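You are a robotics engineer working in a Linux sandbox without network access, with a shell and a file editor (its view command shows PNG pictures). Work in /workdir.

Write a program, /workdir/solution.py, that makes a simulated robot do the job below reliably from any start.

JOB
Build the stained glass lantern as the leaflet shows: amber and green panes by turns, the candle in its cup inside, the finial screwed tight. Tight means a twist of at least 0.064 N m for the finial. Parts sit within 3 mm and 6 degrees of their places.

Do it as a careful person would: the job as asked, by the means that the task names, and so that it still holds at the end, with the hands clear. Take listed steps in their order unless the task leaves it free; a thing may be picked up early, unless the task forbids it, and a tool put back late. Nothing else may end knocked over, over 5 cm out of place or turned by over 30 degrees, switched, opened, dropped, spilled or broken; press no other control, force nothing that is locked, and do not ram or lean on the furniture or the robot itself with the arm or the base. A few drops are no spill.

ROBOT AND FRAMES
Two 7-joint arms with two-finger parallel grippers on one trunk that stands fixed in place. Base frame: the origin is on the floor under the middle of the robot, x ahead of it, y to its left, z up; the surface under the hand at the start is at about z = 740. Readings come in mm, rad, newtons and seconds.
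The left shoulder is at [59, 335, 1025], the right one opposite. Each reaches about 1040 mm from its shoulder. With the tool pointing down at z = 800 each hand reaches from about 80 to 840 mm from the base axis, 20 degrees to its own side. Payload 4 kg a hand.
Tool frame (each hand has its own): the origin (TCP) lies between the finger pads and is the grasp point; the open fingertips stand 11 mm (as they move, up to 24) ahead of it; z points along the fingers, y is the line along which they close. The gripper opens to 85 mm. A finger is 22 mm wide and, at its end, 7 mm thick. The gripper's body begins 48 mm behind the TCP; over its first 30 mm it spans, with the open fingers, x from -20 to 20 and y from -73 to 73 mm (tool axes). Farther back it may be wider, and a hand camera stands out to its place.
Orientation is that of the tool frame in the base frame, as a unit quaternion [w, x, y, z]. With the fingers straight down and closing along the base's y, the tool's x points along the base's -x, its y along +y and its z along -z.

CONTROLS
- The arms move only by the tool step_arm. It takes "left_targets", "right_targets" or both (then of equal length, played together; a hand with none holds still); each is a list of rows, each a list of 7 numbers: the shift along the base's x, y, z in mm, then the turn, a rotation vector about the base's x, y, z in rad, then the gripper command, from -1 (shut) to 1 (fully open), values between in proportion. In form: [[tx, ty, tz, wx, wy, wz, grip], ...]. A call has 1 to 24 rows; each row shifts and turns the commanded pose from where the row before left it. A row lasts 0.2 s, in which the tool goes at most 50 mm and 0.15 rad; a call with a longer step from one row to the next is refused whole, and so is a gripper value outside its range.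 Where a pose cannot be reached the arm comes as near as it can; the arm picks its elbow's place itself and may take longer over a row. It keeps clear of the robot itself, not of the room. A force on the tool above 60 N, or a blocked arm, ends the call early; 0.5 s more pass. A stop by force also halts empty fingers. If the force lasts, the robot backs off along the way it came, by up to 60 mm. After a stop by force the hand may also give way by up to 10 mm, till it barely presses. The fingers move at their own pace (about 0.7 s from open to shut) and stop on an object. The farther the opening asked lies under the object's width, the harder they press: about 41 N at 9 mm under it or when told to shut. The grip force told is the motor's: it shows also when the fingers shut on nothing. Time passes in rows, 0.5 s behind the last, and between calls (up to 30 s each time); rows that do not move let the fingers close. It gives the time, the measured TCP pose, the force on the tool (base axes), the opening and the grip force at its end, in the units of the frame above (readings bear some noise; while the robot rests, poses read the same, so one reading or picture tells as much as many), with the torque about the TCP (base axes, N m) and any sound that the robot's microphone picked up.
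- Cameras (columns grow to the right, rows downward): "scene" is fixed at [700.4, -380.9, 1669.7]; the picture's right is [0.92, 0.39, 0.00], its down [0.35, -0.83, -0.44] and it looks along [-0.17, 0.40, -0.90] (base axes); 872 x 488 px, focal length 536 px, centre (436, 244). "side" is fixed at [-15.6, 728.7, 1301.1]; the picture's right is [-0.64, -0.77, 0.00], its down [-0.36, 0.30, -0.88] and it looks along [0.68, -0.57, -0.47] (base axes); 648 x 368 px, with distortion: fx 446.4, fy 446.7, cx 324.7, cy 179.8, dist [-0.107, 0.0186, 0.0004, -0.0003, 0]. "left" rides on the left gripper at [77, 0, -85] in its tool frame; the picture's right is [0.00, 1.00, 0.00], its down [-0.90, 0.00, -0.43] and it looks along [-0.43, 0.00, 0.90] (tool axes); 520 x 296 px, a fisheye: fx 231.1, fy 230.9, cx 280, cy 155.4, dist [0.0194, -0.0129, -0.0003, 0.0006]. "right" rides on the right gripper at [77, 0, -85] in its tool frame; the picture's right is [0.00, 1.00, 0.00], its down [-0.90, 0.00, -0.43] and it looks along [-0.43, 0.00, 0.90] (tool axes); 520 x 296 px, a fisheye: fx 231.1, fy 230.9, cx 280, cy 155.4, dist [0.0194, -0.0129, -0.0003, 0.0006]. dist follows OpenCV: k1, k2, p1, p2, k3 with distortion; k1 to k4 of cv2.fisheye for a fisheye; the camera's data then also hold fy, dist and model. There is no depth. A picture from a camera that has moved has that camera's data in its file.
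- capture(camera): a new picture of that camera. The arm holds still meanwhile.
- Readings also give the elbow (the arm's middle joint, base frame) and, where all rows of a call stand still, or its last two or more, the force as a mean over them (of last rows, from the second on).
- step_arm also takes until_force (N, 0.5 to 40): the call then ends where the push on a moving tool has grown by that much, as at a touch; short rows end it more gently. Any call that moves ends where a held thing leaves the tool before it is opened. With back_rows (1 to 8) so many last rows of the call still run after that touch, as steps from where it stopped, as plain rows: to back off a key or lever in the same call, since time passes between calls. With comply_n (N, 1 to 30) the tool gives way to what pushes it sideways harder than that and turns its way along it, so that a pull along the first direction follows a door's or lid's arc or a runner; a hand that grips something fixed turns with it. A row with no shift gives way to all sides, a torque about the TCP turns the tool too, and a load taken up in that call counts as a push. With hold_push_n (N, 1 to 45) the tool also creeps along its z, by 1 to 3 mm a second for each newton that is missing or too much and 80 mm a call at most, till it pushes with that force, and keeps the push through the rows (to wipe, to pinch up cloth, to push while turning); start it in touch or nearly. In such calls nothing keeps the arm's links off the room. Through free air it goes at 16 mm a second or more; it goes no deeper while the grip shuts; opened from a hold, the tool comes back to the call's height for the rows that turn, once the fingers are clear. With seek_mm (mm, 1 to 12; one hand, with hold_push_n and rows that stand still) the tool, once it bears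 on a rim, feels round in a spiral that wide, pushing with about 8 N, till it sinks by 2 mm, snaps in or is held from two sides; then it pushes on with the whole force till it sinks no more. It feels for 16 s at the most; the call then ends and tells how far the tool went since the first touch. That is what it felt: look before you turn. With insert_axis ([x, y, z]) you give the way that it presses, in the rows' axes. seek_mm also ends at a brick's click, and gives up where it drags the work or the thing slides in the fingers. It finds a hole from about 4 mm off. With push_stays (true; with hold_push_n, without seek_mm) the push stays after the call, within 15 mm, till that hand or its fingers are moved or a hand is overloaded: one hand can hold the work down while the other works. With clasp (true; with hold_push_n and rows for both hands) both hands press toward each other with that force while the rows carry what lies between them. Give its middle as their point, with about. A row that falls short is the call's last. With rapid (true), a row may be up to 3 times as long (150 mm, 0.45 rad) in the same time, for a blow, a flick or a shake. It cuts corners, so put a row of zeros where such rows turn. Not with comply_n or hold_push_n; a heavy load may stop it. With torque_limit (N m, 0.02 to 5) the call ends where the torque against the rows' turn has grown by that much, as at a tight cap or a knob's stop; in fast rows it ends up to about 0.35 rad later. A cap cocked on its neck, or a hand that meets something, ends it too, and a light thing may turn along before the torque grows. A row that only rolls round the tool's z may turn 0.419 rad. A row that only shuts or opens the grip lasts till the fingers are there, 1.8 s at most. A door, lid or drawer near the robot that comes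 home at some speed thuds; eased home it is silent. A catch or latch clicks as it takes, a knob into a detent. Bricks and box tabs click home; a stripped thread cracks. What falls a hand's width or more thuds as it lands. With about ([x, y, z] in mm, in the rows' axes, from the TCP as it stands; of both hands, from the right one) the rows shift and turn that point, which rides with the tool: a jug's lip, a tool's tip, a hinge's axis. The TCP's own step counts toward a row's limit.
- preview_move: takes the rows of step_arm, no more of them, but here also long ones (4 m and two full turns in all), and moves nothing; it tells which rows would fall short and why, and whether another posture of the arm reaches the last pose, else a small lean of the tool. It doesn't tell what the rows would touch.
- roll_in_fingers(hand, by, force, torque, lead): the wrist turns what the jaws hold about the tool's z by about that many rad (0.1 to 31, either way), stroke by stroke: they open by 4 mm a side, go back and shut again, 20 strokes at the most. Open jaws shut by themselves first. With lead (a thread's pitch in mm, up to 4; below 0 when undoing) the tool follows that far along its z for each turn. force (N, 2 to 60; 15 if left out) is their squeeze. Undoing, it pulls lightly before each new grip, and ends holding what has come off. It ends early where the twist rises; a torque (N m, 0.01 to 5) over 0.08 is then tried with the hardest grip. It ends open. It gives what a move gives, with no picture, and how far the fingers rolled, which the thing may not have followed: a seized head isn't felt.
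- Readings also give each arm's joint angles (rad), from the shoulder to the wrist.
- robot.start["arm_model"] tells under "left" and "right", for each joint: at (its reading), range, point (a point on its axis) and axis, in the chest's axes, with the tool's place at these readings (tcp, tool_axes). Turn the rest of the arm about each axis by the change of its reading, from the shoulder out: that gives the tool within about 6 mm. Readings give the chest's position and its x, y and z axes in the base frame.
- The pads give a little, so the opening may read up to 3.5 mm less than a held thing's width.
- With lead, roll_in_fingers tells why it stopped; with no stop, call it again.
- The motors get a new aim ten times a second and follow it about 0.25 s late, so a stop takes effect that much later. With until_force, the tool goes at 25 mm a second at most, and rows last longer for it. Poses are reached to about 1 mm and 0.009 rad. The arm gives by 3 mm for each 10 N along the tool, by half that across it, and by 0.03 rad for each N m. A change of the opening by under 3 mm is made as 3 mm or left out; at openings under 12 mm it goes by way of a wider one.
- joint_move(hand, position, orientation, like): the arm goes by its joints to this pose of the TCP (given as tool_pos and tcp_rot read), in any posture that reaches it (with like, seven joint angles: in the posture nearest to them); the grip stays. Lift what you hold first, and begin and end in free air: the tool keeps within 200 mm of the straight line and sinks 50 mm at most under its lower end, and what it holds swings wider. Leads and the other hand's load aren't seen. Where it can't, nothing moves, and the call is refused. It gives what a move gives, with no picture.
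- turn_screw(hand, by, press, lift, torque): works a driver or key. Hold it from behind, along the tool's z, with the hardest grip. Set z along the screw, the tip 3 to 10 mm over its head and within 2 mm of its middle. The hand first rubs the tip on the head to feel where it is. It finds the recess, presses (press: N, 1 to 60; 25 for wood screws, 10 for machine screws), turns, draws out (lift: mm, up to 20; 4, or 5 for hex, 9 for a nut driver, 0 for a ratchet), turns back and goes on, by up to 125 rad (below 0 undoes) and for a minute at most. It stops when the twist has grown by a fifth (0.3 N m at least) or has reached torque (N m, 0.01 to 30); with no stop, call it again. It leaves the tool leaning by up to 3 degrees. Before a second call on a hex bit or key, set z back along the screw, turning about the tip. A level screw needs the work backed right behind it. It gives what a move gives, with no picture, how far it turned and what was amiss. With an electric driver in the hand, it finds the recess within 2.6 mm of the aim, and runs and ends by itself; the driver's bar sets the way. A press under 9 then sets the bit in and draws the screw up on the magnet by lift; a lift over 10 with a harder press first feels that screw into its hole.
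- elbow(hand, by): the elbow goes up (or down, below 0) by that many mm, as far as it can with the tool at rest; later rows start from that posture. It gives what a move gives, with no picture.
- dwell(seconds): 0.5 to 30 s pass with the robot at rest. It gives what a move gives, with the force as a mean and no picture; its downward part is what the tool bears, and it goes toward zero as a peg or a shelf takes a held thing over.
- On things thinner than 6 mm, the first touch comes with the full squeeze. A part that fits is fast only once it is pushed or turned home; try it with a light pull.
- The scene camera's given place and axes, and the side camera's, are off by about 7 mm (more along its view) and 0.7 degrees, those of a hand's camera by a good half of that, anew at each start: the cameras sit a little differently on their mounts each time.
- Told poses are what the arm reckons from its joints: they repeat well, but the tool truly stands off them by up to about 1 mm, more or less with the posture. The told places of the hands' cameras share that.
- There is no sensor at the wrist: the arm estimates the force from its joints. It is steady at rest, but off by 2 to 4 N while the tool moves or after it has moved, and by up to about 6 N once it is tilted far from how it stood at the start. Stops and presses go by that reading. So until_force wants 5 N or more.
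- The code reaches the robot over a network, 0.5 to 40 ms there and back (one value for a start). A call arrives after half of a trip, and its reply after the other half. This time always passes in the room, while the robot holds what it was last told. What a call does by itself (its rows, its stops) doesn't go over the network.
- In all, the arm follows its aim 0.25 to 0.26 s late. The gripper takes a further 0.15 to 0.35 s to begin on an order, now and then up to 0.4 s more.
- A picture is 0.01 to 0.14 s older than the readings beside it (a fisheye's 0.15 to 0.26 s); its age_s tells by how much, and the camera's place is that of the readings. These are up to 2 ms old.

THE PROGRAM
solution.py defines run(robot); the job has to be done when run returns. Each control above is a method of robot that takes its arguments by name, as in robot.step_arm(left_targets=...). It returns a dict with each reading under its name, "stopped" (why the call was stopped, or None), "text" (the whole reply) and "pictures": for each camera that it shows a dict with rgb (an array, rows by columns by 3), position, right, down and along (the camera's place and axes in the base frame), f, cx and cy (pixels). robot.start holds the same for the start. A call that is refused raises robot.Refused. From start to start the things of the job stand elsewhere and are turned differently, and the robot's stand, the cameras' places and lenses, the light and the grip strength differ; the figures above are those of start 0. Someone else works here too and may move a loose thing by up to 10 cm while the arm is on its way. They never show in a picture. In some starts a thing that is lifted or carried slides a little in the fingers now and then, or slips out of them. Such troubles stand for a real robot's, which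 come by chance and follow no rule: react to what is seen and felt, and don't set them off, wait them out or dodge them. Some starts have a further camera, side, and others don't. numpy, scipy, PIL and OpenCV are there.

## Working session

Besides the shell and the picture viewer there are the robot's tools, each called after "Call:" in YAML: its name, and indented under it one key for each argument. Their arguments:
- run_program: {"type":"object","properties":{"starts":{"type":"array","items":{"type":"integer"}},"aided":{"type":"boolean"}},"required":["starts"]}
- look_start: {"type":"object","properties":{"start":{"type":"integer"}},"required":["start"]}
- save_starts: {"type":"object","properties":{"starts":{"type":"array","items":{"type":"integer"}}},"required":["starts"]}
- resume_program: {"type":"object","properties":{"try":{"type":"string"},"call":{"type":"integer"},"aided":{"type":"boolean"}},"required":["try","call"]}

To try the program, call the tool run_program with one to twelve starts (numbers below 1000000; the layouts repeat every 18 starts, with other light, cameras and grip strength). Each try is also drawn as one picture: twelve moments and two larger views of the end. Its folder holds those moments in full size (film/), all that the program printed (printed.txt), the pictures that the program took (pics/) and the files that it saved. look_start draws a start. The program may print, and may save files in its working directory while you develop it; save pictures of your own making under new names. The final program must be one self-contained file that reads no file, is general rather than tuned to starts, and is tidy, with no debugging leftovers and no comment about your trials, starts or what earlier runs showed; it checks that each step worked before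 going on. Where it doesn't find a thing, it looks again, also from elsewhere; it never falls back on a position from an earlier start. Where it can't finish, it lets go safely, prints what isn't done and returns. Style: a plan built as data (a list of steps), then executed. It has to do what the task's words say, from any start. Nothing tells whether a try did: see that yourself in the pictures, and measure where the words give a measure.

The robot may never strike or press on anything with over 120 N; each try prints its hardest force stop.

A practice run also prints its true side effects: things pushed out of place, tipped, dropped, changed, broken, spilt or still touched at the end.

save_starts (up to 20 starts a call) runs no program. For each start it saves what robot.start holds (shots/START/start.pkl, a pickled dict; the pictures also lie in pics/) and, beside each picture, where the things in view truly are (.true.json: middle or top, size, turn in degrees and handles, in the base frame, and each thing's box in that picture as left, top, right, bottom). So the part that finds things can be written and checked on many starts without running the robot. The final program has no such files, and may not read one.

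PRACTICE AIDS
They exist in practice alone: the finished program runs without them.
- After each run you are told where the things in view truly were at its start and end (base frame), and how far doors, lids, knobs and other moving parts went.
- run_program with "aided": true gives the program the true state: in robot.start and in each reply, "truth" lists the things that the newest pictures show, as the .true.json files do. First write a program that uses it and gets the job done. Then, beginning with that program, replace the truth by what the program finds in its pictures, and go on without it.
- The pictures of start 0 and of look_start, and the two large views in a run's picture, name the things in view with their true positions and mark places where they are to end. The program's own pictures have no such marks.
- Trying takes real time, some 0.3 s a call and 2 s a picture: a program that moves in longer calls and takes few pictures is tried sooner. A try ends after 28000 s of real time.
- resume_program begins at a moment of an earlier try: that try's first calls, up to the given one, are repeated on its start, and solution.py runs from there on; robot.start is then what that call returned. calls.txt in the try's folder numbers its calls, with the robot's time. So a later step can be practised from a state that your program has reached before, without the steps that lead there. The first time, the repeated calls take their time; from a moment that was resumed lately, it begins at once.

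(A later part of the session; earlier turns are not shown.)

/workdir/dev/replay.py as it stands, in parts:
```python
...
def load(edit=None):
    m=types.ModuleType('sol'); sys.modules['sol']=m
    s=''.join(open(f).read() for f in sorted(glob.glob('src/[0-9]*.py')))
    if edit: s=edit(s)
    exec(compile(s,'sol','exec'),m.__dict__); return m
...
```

```bash
cd /workdir; sed -n 305,335p src/50_job.py; ls; ls runs | tail -30; ls tmp | head -80; python -c "
import pickle;s=pickle.load(open('shots/0/start.pkl','rb'));print(s['arm_model']['right']);print(s.keys())"
```

```text
        open_nodes, parents = [(0.0, start, start)], {}
        while open_nodes:
            cost, node, parent = heapq.heappop(open_nodes)
            if node in parents:
                continue
            parents[node] = parent
            if arrived[node] and room[node] > 12:
                path = [node]
                while path[-1] != start:
                    path.append(parents[path[-1]])
                return grid[path[::4][::-1], :2]
            for dx, dy in itertools.product((-1, 0, 1), repeat=2):
                i, j = node // len(ys) + dx, node % len(ys) + dy
                if 0 <= i < len(xs) and 0 <= j < len(ys) and room[i * len(ys) + j] > min(room[start] - 1, 3):
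                    squeeze = max(20 - room[i * len(ys) + j], 0) / 4
                    heapq.heappush(open_nodes, (cost + np.hypot(dx, dy) * (1 + squeeze), i * len(ys) + j, node))
        raise Setback("there is no free way for the frame")

    def can_tip(self, thing, pose):
        """Whether the left hand has the room and the reach to stand up a thing that lies in this pose."""
        arm = self.left
        lying, standing = pose @ slant_grip(thing), stood_up(pose) @ slant_grip(thing)
        across = abs(wrap(bearing(pose[:3, 2]) - bearing(place(pose) - arm.shoulder), 180)) > 60
        above = shift(z=APPROACH + 10)
        return (across and pose[0, 3] < 620 and self.room(thing, [lying, standing]) > 12
                and arm.can_pass([self.over(arm, lying), above @ lying, lying, above @ lying, above @ standing, standing,
                                  standing @ shift(z=-50)]))

    def lay_for_tipping(self, thing):
        """Lays a thing where and how the left hand can tip it, or else where that hand can take it on."""
        arm = self.holder() or (self.left if self.left.distance(thing.middle) < 670 else self.right)
__pycache__
build.sh
dev
pics
runs
shots
solution.py
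src
start0
tmp
017_start27
017_start28
017_start29
017_start30
017_start31
017_start32
017_start33
017_start34
018_start0
018_start1
019_start0
020_start36
020_start38
020_start39
020_start40
020_start41
020_start42
020_start43
020_start44
020_start45
020_start46
020_start47
020_start48
021_start54
021_start55
021_start57
021_start58
021_start60
021_start62
022_start60
a.png
b.png
c1.py
cal004.npy
e0.png
e1.png
e2.png
e3.png
features.pkl
leaf.png
low.png
low.py
n0.pkl
n0.txt
n1.pkl
n1.txt
neg.py
neg2.py
neg3.py
ortho.png
ortho.py
shape.json
shape_new.json
sheet0.png
sheet1.png
sheet2.png
sol_keep.py
t0.pkl
t1.pkl
t1.py
t2.py
t3.py
t4.py
t5.py
t6.py
tiles.py
tum.py
v1.py
v2.py
v3.py
v9.py
{'at': [-0.48084, 0.54838, -1.16815, 1.42244, 0.50213, 1.4933, 2.47104], 'range': [[-3.05433, 3.05433], [-2.19911, 2.19911], [-3.05433, 3.05433], [0.03491, 2.53073], [-3.05433, 3.05433], [-2.04204, 2.04204], [-3.05433, 3.05433]], 'point': [[60.0, -330.0, -128.4], [57.5, -334.8, 0.0], [151.8, -391.1, 179.5], [245.8, -437.3, 362.1], [405.6, -304.0, 349.3], [488.3, -238.4, 341.3], [488.5, -238.1, 173.8]], 'axis': [[0.0, 0.0, 1.0], [0.4625, 0.8866, 0.0], [-0.4623, 0.2411, -0.8533], [-0.5149, 0.7105, 0.4797], [-0.7824, -0.6182, 0.0759], [-0.62, 0.7846, -0.0002], [-0.0014, -0.0008, 1.0]], 'slides': [False, False, False, False, False, False, False], 'tcp': [488.7, -238.0, 31.8], 'tool_axes': [[-1.0, 0.0019, -0.0014], [0.0019, 1.0, 0.0008], [0.0014, 0.0008, -1.0]]}
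dict_keys(['stopped', 'text', 'time_s', 'left_tool_pos', 'left_tcp_rot', 'left_wrist_force', 'left_wrist_torque', 'left_grip_width', 'left_finger_force', 'left_joint angles', 'left_elbow', 'right_tool_pos', 'right_tcp_rot', 'right_wrist_force', 'right_wrist_torque', 'right_grip_width', 'right_finger_force', 'right_joint angles', 'right_elbow', 'chest position', 'chest axes', 'pictures', 'arm_model'])
```

View /workdir/start0/pics/000_scene.png

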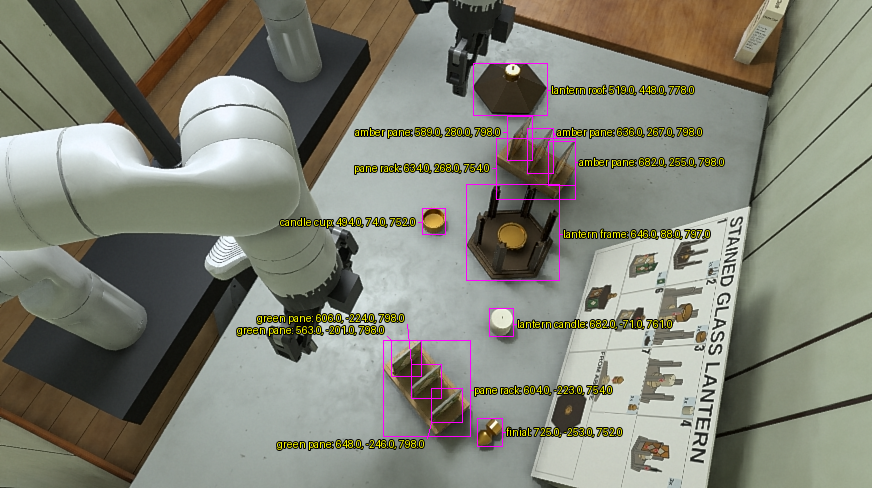

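View /workdir/tmp/leaf.png

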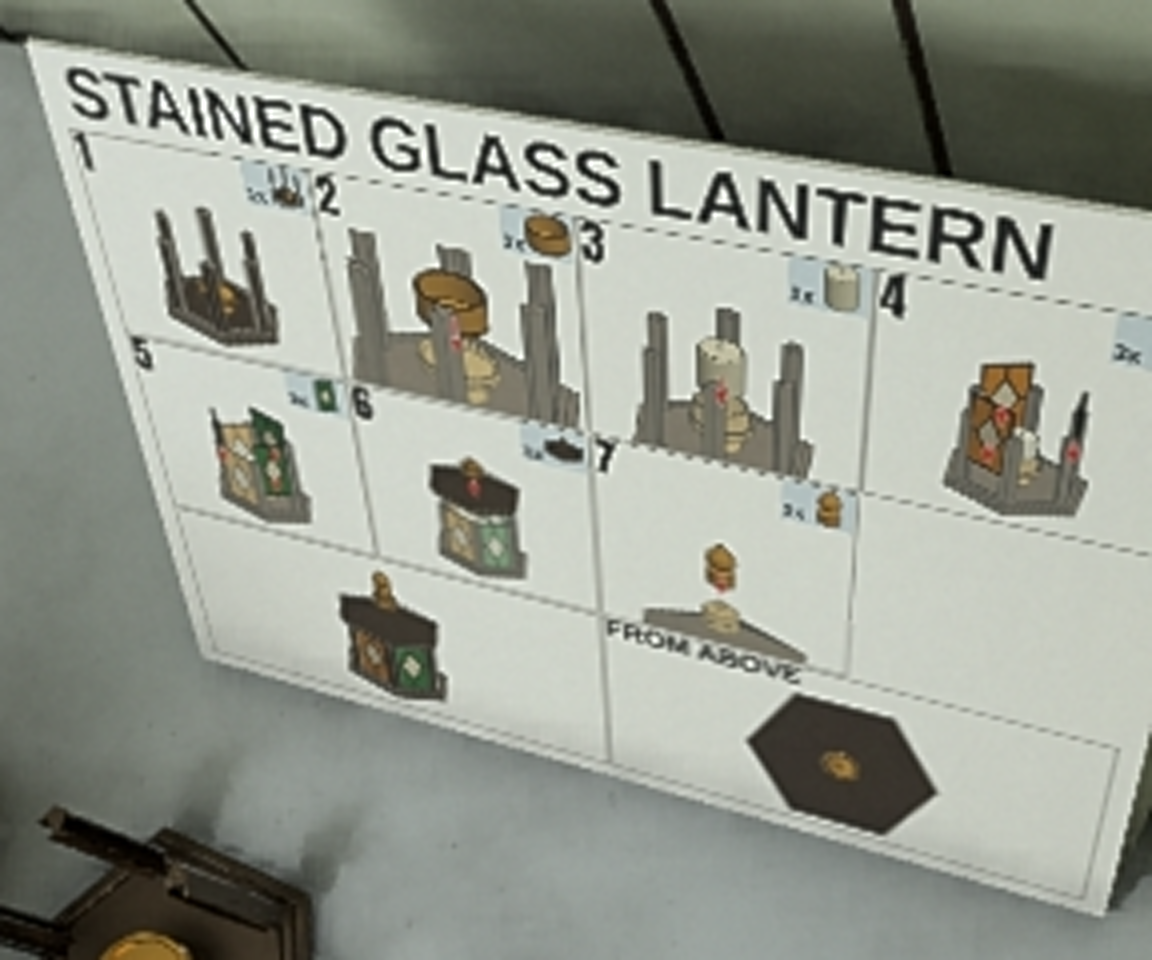

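```bash
cd /workdir; ls runs/020_start47; sed -n 1,12p runs/020_start47/calls.txt | cut -c1-250; grep -n "elbow" runs/020_start47/calls.txt | head -5 | cut -c1-250; cat runs/020_start47/printed.txt | cut -c1-200 | head -30
```

```text
calls.txt
film
film.png
log.pkl
notes.txt
pics
printed.txt
solution.py
1 3.1 s step_arm
2 3.9 s elbow
3 6.2 s step_arm
4 6.9 s step_arm
5 6.9 s capture
6 10.0 s step_arm
7 10.8 s step_arm
8 10.8 s capture
9 14.1 s step_arm
10 14.8 s step_arm
11 14.8 s capture
12 19.4 s step_arm
2:2 3.9 s elbow
16:16 23.0 s elbow
30:30 50.2 s elbow
149:149 187.6 s elbow
231:231 298.7 s elbow
[23] fetch_frame | the frame was not where it had been
[48] fit_pane green 5 | something slipped out of the right hand
[49] fit_pane green 5 | a green pane lies flat
[49] fit_pane green 5 | a green pane lies flat
[49] fit_pane green 5 | a green pane lies flat
[49] fit_pane green 5 | a green pane lies flat
[49] fit_pane green 5 | a green pane lies flat
[49] fit_pane green 5 | a green pane lies flat
[49] fit_pane green 5 | a green pane lies flat
Not done: slide the green pane into face 6; put the roof on; screw the finial tight; take the hands away
```

```bash
cd /workdir; cat tmp/neg3.py | head -60; python - <<'E'
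import glob,re,collections,numpy as np
D=collections.defaultdict(list); Z=collections.defaultdict(list)
for f in glob.glob('runs/020_*/notes.txt')+glob.glob('runs/018_*/notes.txt'):
    for l in open(f):
        m=re.match(r'\s+fit (\w+) (\w+) (OK|FAIL) (\[.*?\]) moved (\[.*?\])',l)
        if m and m[3]=='OK':
            D[m[1],m[2]].append(max(eval(m[4])))
            if m[2]=='in_seat': Z[m[1]].append(eval(m[5]))
for k,v in sorted(D.items()): print(k,len(v),np.percentile(v,[0,2,10,50]).round(2))
for k,v in Z.items(): v=np.array(v); print(k,'z',np.percentile(v[:,2],[0,10,50,90,100]).round(1),'xy',np.hypot(v[:,0],v[:,1]).max().round(1))
E
```

```text
import sys; sys.path.insert(0,'dev')
from replay import *
import collections
D=collections.defaultdict(list)
def presence(thing,view,things):
    px=view.project(S.apply(thing.pose,thing.corners)); lo,hi=px.min(0),px.max(0)
    g=np.stack(np.meshgrid(*(np.linspace(a,b,24) for a,b in zip(lo,hi))),-1).reshape(-1,2); g=g[view.inside(g)]
    if len(g)==0: return 0,0
    rays=view.rays(g); o=S.place(view.pose)
    others=[t for t in things if t is not thing]
    w=S.cast(o,rays,view.scene(others+[thing]))[1]; wo=S.cast(o,rays,view.scene(others))[1]
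    k=(w!=wo)&(w!=S.OTHER)
    if k.sum()<5: return -1,-1
    odds=S.sample(view.odds,g[k][None])[0]; r=np.arange(k.sum())
    return (odds[r,w[k]]>0.15).mean(), (odds[:,[m for m in thing.materials if m!=S.OTHER]].sum(1)>0.3).mean()
def score(name,t,starts,play,v,T,far=None):
    seat0=t.seat; p0=t.middle
    q,seat=best(t,starts,play,[v],T); t.seat=seat
    if far is None or S.norm(t.middle-p0)>far: D[name].append((q,*presence(t,v,T)))
    t.seat=seat0
for path in sorted(glob.glob('runs/020_*'))[int(sys.argv[1])::2]:
    R=Run(path); L=R.L
    for i,e in enumerate(L):
        tag=e['tag']
        if 'survey' in tag or ('36' in path and 28<i<34): continue
        v=R.view(e); T=R.things(e); fr=next(t for t in T if t.kind=='frame'); the=lambda k:next(t for t in T if t.kind==k)
        near=lambda kinds:min((t for t in T if t.kind in kinds),key=lambda t:S.norm(t.middle[:2]-S.place(e['tool'])[:2]))
        def neg(name,kind,pose): t=S.Thing(kind,pose); score(name,t,[pose],S.in_seat,v,T+[t])
        if tag.startswith('leave') and 'fit_pane' in tag:
            t=near(S.PANES); score(t.kind+' seat+',t,[t.pose],S.in_seat,v,T); score('frame +',fr,[fr.pose],S.on_table,v,T)
            free=[f for f in range(6) if not any(S.norm(S.place(t.pose)-S.place(fr.pose@S.pane_seat(f)))<8 for t in T)]
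            for f in free[:1]: k='green' if f%2 else 'amber'; neg(k+' seat-',k,fr.pose@S.pane_seat(f))
        if tag.startswith('leave') and 'fit_roof' in tag:
            neg('finial seat-','finial',the('roof').pose@S.shift(z=67)); score('roof seat+',the('roof'),[the('roof').pose],S.in_seat,v,T)
        if tag.startswith('leave') and 'fit_round' in tag:
            if S.norm(the('candle').middle[:2]-fr.middle[:2])>20: neg('candle seat-','candle',fr.pose@S.shift(z=37)); t=the('cup')
            else: t=the('candle')
            score(t.kind+' seat+',t,[t.pose],S.in_seat,v,T)
        if tag=='screw_finial': t=the('finial'); score('finial seat+',t,[t.pose],S.in_seat,v,T)
        if tag.startswith('look_at_load') and e['held'] is not None:
            t=T[e['held']]; score(t.kind+' hand+',t,[t.pose,S.shift(z=-7)@t.pose],S.in_hand,v,T)
        if tag.startswith('grasp') and 'fit_pane' in tag and e['w']>65:
            rack=near(['rack']); t=near(S.PANES); kind=t.kind
            score('rack +',rack,[rack.pose],S.on_table,v,T)
            score(kind+' slot+',t,[t.pose,t.pose@S.turn_y(2),t.pose@S.turn_y(-2)],S.in_slot,v,T)
            for s in S.SLOTS:
                P=rack.pose@s
                if not any(S.norm(S.place(t.pose)-S.place(P))<8 for t in T if t.kind in S.PANES):
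                    t=S.Thing(kind,P); score(kind+' slot-',t,[P,P@S.turn_y(2)],S.in_slot,v,T+[t])
        if tag.startswith('grasp') and 'fit_pane' not in tag:
            t=near(('cup','candle','finial','roof','frame')); score(t.kind+' +',t,[t.pose],S.on_table,v,T)
            if e['tool'][2,3]>880:
              for d in (20,35):
                a=np.random.rand()*7; score(t.kind+' -',t,[S.shift(d*np.cos(a),d*np.sin(a))@t.pose],S.on_table,v,T,far=7)
pickle.dump(dict(D),open(f'tmp/n{sys.argv[1]}.pkl','wb'))
('amber', 'in_hand') 43 [0.68 0.8  0.84 0.9 ]
('amber', 'in_seat') 43 [0.54 0.54 0.61 0.78]
('amber', 'in_slot') 84 [0.51 0.55 0.7  0.85]
('candle', 'in_hand') 15 [0.44 0.52 0.74 0.78]
('candle', 'in_seat') 14 [0.88 0.88 0.89 0.92]
('candle', 'on_table') 60 [0.5  0.61 0.79 0.93]
('cup', 'in_hand') 14 [0.59 0.59 0.61 0.66]
('cup', 'in_seat') 14 [0.72 0.73 0.75 0.82]
('cup', 'on_table') 58 [0.62 0.64 0.65 0.73]
('finial', 'in_hand') 42 [0.34 0.39 0.49 0.73]
('finial', 'in_seat') 12 [0.52 0.52 0.53 0.78]
('finial', 'on_table') 154 [0.68 0.72 0.76 0.9 ]
('frame', 'on_table') 340 [0.52 0.68 0.74 0.85]
('green', 'in_hand') 42 [0.85 0.86 0.89 0.96]
('green', 'in_seat') 41 [0.74 0.74 0.75 0.87]
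('green', 'in_slot') 87 [0.72 0.74 0.81 0.89]
('green', 'on_table') 1 [0.93 0.93 0.93 0.93]
('rack', 'on_table') 117 [0.58 0.6  0.78 0.91]
('roof', 'in_hand') 26 [0.86 0.86 0.87 0.9 ]
('roof', 'in_seat') 13 [0.83 0.84 0.87 0.91]
('roof', 'on_table') 93 [0.74 0.8  0.86 0.94]
cup z [-2.2 -0.8  2.   2.7  3.8] xy 1.8
candle z [-1.9 -1.4 -0.6  1.   2. ] xy 1.1
amber z [-2.8 -0.2  1.1  2.1  4.2] xy 1.1
green z [-3.3 -1.4  0.1  1.2  3.5] xy 0.9
roof z [-0.7 -0.7 -0.1  0.8  1.6] xy 1.8
finial z [-2.1 -2.  -0.6  2.4  3.1] xy 0.8
```

```bash
cd /workdir; python - <<'E'
import pickle,collections,numpy as np
D=collections.defaultdict(list)
for i in (0,1):
    for k,v in pickle.load(open(f'tmp/n{i}.pkl','rb')).items(): D[k]+=v
for k,v in sorted(D.items()):
    q=np.array(v)[:,0]; print(k,len(q),np.percentile(q,[0,5,50,95,100]).round(2))
E
cat tmp/tum.py; grep -h DROP runs/021_*/notes.txt | cut -c1-200 | head -60
```

```text
amber hand+ 37 [0.68 0.83 0.9  0.97 0.98]
amber seat+ 36 [0.52 0.57 0.75 0.92 0.97]
amber slot+ 36 [0.45 0.56 0.85 0.89 0.91]
amber slot- 36 [0.02 0.04 0.14 0.42 0.44]
candle + 49 [0.73 0.78 0.91 0.97 0.98]
candle - 40 [0.   0.01 0.13 0.39 0.61]
candle hand+ 12 [0.74 0.75 0.81 0.95 0.97]
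candle seat+ 12 [0.88 0.89 0.93 0.97 0.97]
candle seat- 12 [0.   0.   0.18 0.48 0.51]
cup + 57 [0.05 0.1  0.66 0.78 0.81]
cup - 27 [0.01 0.01 0.08 0.29 0.37]
cup hand+ 12 [0.59 0.59 0.64 0.71 0.72]
cup seat+ 12 [0.72 0.74 0.82 0.91 0.92]
finial + 108 [0.68 0.73 0.89 0.98 1.  ]
finial - 37 [0.02 0.04 0.15 0.39 0.49]
finial hand+ 36 [0.34 0.43 0.72 0.91 0.94]
finial seat+ 22 [0.44 0.47 0.75 0.88 0.9 ]
finial seat- 11 [0.   0.01 0.06 0.09 0.09]
frame + 73 [0.56 0.69 0.8  0.91 0.96]
frame - 2 [0.12 0.13 0.22 0.32 0.33]
green hand+ 35 [0.85 0.87 0.95 0.99 0.99]
green seat+ 35 [0.72 0.73 0.86 0.97 0.98]
green seat- 60 [0.   0.04 0.1  0.16 0.3 ]
green slot+ 37 [0.73 0.76 0.88 0.96 0.96]
green slot- 36 [0.02 0.02 0.05 0.37 0.47]
rack + 73 [0.58 0.61 0.93 0.99 0.99]
roof + 33 [0.8  0.83 0.95 0.98 0.99]
roof - 22 [0.02 0.09 0.22 0.36 0.38]
roof hand+ 22 [0.86 0.87 0.89 0.92 0.93]
roof seat+ 11 [0.83 0.85 0.91 0.93 0.94]
import sys; sys.path.insert(0,'dev')
from replay import *
import time
NAMES = {'frame': 'lantern frame', 'cup': 'candle cup', 'candle': 'lantern candle', 'roof': 'lantern roof', 'finial': 'finial', 'rack': 'pane rack', 'amber': 'amber pane', 'green': 'green pane'}
tiles=[]
for path in sorted(glob.glob('runs/021_*'))[int(sys.argv[1])::2]:
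    R=Run(path); L=R.L; found=[]; prev=[]
    idx=[i for i,e in enumerate(L) if e['tag'].startswith('dropped')]
    for i in idx[::3]:
        E=L[i:i+3]; kind=E[0]['tag'].split()[1]; V=[R.view(e) for e in E]; T=[t for t in R.things(E[-1]) if t.middle[1]<1500]+found
        truth={tuple(t['centre']):t for e in E for t in e['truth'] if t['name']==NAMES[kind]}
        truth=[t for t in truth.values() if not any(o.kind==kind and S.norm(o.middle-t['centre'])<8 for o in T)]
        if not truth: print(path[-2:],kind,'not in view'); continue
        centre=S.place(E[0]['tool']); old=[t for e in L[i-1:i] for t in e['truth']]; truth=[t for t in truth if not any(S.norm(np.subtract(t['centre'],o['centre']))<5 and abs(o['tilt']-t['tilt'])<5 and o['tilt']>9 for o in prev)] or truth; tr=min(truth,key=lambda t:S.norm(t['centre']-centre)); prev+=[t for e in E for t in e['truth']]
        t0=time.time(); t=S.Thing(kind,S.UPRIGHT); area=np.clip(centre[:2,None]+[-180,180],S.WORKSPACE[:,:1],S.WORKSPACE[:,1:])
        C=S.candidates(t,S.rests(kind),V,T+[t],area); q1,s1=best(t,C,S.on_table,V,T+[t]); t.seat=s1; e1=S.norm(t.middle-tr['centre'])
        starts=[S.tumbled(t,V,T,area,k) for k in range(3)]
        q2,s2=best(t,starts,S.anyhow,V,T+[t]); t.seat=s2
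        tilt=np.degrees(np.arccos(t.pose[2,2]))
        print(path[-2:],i,kind,tr['centre'],tr['tilt'],'| rest q %.2f err %.0f'%(q1,e1),'| tumbled q %.2f err %.1f tilt %.0f'%(q2,S.norm(t.middle-tr['centre']),tilt),'%.0fs'%(time.time()-t0),flush=True)
        if q1>q2-0.05: t.seat=s1
        if max(q1,q2)>0.5: found.append(t)
        if q1<0.85 and kind!='cup':
            v=V[2]; c=v.project(np.array(tr['centre'])); x0=int(np.clip(c[0]-60,0,400)); y0=int(np.clip(c[1]-60,0,176))
            im=draw(v,T+[t],[t],scale=2,crop=(x0,y0,x0+120,y0+120)); cv2.putText(im,f'{path[-2:]} {i} {q2:.2f}',(3,14),0,.5,(255,255,0)); tiles.append(im)
pickle.dump(tiles,open(f'tmp/t{sys.argv[1]}.pkl','wb'))
DROP cup travel 0 7 [([482.0, 102.0, 752.0], 0)]
DROP candle travel 1 5 [([701.0, -102.0, 761.0], 180)]
DROP amber travel 5 8 [([589.0, 280.0, 798.0], 2), ([636.0, 267.0, 798.0], 2), ([684.0, 102.0, 742.0], 90)]
DROP amber rise 1 5 [([585.0, 281.0, 798.0], 5), ([602.0, 257.0, 812.0], 38), ([684.0, 102.0, 742.0], 90)]
DROP green travel 2 8 [([563.0, -202.0, 798.0], 2), ([606.0, -224.0, 798.0], 2), ([633.0, -131.0, 742.0], 90)]
DROP green travel 0 7 [([558.0, -200.0, 798.0], 4), ([554.0, -110.0, 752.0], 79), ([633.0, -131.0, 742.0], 90)]
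DROP green travel 1 5 [([535.0, -149.0, 760.0], 101), ([552.0, -110.0, 752.0], 80), ([638.0, -131.0, 742.0], 90)]
DROP roof rise 1 6 [([519.0, 442.0, 778.0], 0)]
DROP cup travel 1 4 [([583.0, 48.0, 779.0], 89)]
DROP candle rise 2 6 [([444.0, 25.0, 761.0], 0)]
DROP amber rise 0 5 [([502.0, 311.0, 798.0], 2), ([548.0, 309.0, 798.0], 0), ([598.0, 305.0, 798.0], 2)]
DROP amber rise 0 5 [([502.0, 311.0, 798.0], 2), ([548.0, 309.0, 798.0], 0), ([598.0, 305.0, 798.0], 3)]
DROP green travel 3 6 [([540.0, -159.0, 798.0], 2), ([588.0, -163.0, 798.0], 2), ([583.0, -79.0, 783.0], 109)]
DROP green rise 2 5 [([540.0, -159.0, 798.0], 3), ([583.0, -163.0, 798.0], 4), ([581.0, -79.0, 783.0], 111)]
DROP green travel 0 4 [([583.0, -24.0, 781.0], 94), ([583.0, -163.0, 798.0], 4), ([584.0, -79.0, 783.0], 110)]
DROP roof travel 8 43 [([659.0, 399.0, 788.0], 8)]
DROP cup rise 4 6 [([418.0, 33.0, 752.0], 0)]
DROP candle travel 4 6 [([596.0, -83.0, 759.0], 90)]
DROP amber travel 4 7 [([677.0, 88.0, 742.0], 90), ([555.0, 269.0, 798.0], 2), ([597.0, 291.0, 798.0], 2)]
DROP amber travel 2 7 [([677.0, 88.0, 742.0], 90), ([536.0, 77.0, 770.0], 75), ([597.0, 291.0, 798.0], 2)]
DROP green travel 1 8 [([590.0, -193.0, 768.0], 90), ([688.0, -251.0, 798.0], 2), ([732.0, -270.0, 798.0], 2)]
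DROP green travel 0 7 [([590.0, -193.0, 768.0], 90), ([682.0, -87.0, 742.0], 90), ([732.0, -270.0, 798.0], 2)]
DROP green travel 4 7 [([590.0, -193.0, 768.0], 90), ([682.0, -87.0, 742.0], 90), ([581.0, -118.0, 742.0], 90)]
DROP roof travel 4 38 [([619.0, 413.0, 778.0], 0)]
DROP cup rise 2 6 [([424.0, 258.0, 752.0], 0)]
DROP candle rise 1 6 [([421.0, 112.0, 761.0], 0)]
DROP amber travel 4 8 [([608.0, 382.0, 798.0], 2), ([651.0, 361.0, 798.0], 2), ([592.0, 279.0, 768.0], 90)]
DROP amber rise 2 5 [([608.0, 382.0, 798.0], 2), ([736.0, 457.0, 742.0], 90), ([592.0, 279.0, 768.0], 90)]
DROP amber rise 2 5 [([604.0, 371.0, 804.0], 17), ([736.0, 457.0, 742.0], 90), ([592.0, 279.0, 768.0], 90)]
DROP green travel 1 5 [([477.0, -118.0, 798.0], 2), ([522.0, -19.0, 777.0], 77), ([570.0, -96.0, 798.0], 2)]
DROP green travel 0 8 [([397.0, 21.0, 742.0], 90), ([522.0, -20.0, 777.0], 77), ([570.0, -96.0, 798.0], 2)]
DROP cup travel 0 7 [([486.0, 118.0, 752.0], 0)]
DROP candle travel 2 6 [([490.0, -77.0, 759.0], 90)]
DROP amber rise 1 5 [([579.0, 219.0, 798.0], 2), ([626.0, 231.0, 798.0], 2), ([673.0, 242.0, 798.0], 2)]
DROP amber travel 2 8 [([579.0, 219.0, 798.0], 2), ([585.0, 20.0, 781.0], 94), ([673.0, 242.0, 798.0], 2)]
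DROP amber travel 2 7 [([584.0, 4.0, 798.0], 29), ([585.0, 12.0, 782.0], 94), ([673.0, 242.0, 798.0], 3)]
DROP green travel 3 8 [([605.0, -201.0, 798.0], 2), ([653.0, -206.0, 798.0], 2), ([550.0, -159.0, 742.0], 90)]
DROP green travel 0 5 [([605.0, -201.0, 798.0], 2), ([572.0, -327.0, 742.0], 90), ([550.0, -159.0, 742.0], 90)]
DROP green travel 2 8 [([626.0, -115.0, 756.0], 87), ([572.0, -327.0, 742.0], 90), ([550.0, -159.0, 742.0], 90)]
DROP cup rise 0 6 [([508.0, 171.0, 752.0], 0)]
DROP candle travel 5 7 [([730.0, 78.0, 779.0], 166)]
DROP amber travel 2 7 [([657.0, 287.0, 798.0], 2), ([705.0, 291.0, 798.0], 2), ([695.0, 64.0, 742.0], 90)]
DROP amber rise 1 5 [([657.0, 287.0, 798.0], 2), ([676.0, 190.0, 742.0], 90), ([695.0, 64.0, 742.0], 90)]
DROP amber travel 6 9 [([626.0, -78.0, 769.0], 103), ([676.0, 190.0, 742.0], 90), ([695.0, 64.0, 742.0], 90)]
DROP green travel 3 5 [([538.0, 6.0, 782.0], 90), ([569.0, -146.0, 798.0], 2), ([616.0, -137.0, 798.0], 2)]
DROP green rise 3 5 [([538.0, 6.0, 782.0], 90), ([566.0, -148.0, 798.0], 2), ([616.0, -137.0, 798.0], 2)]
```

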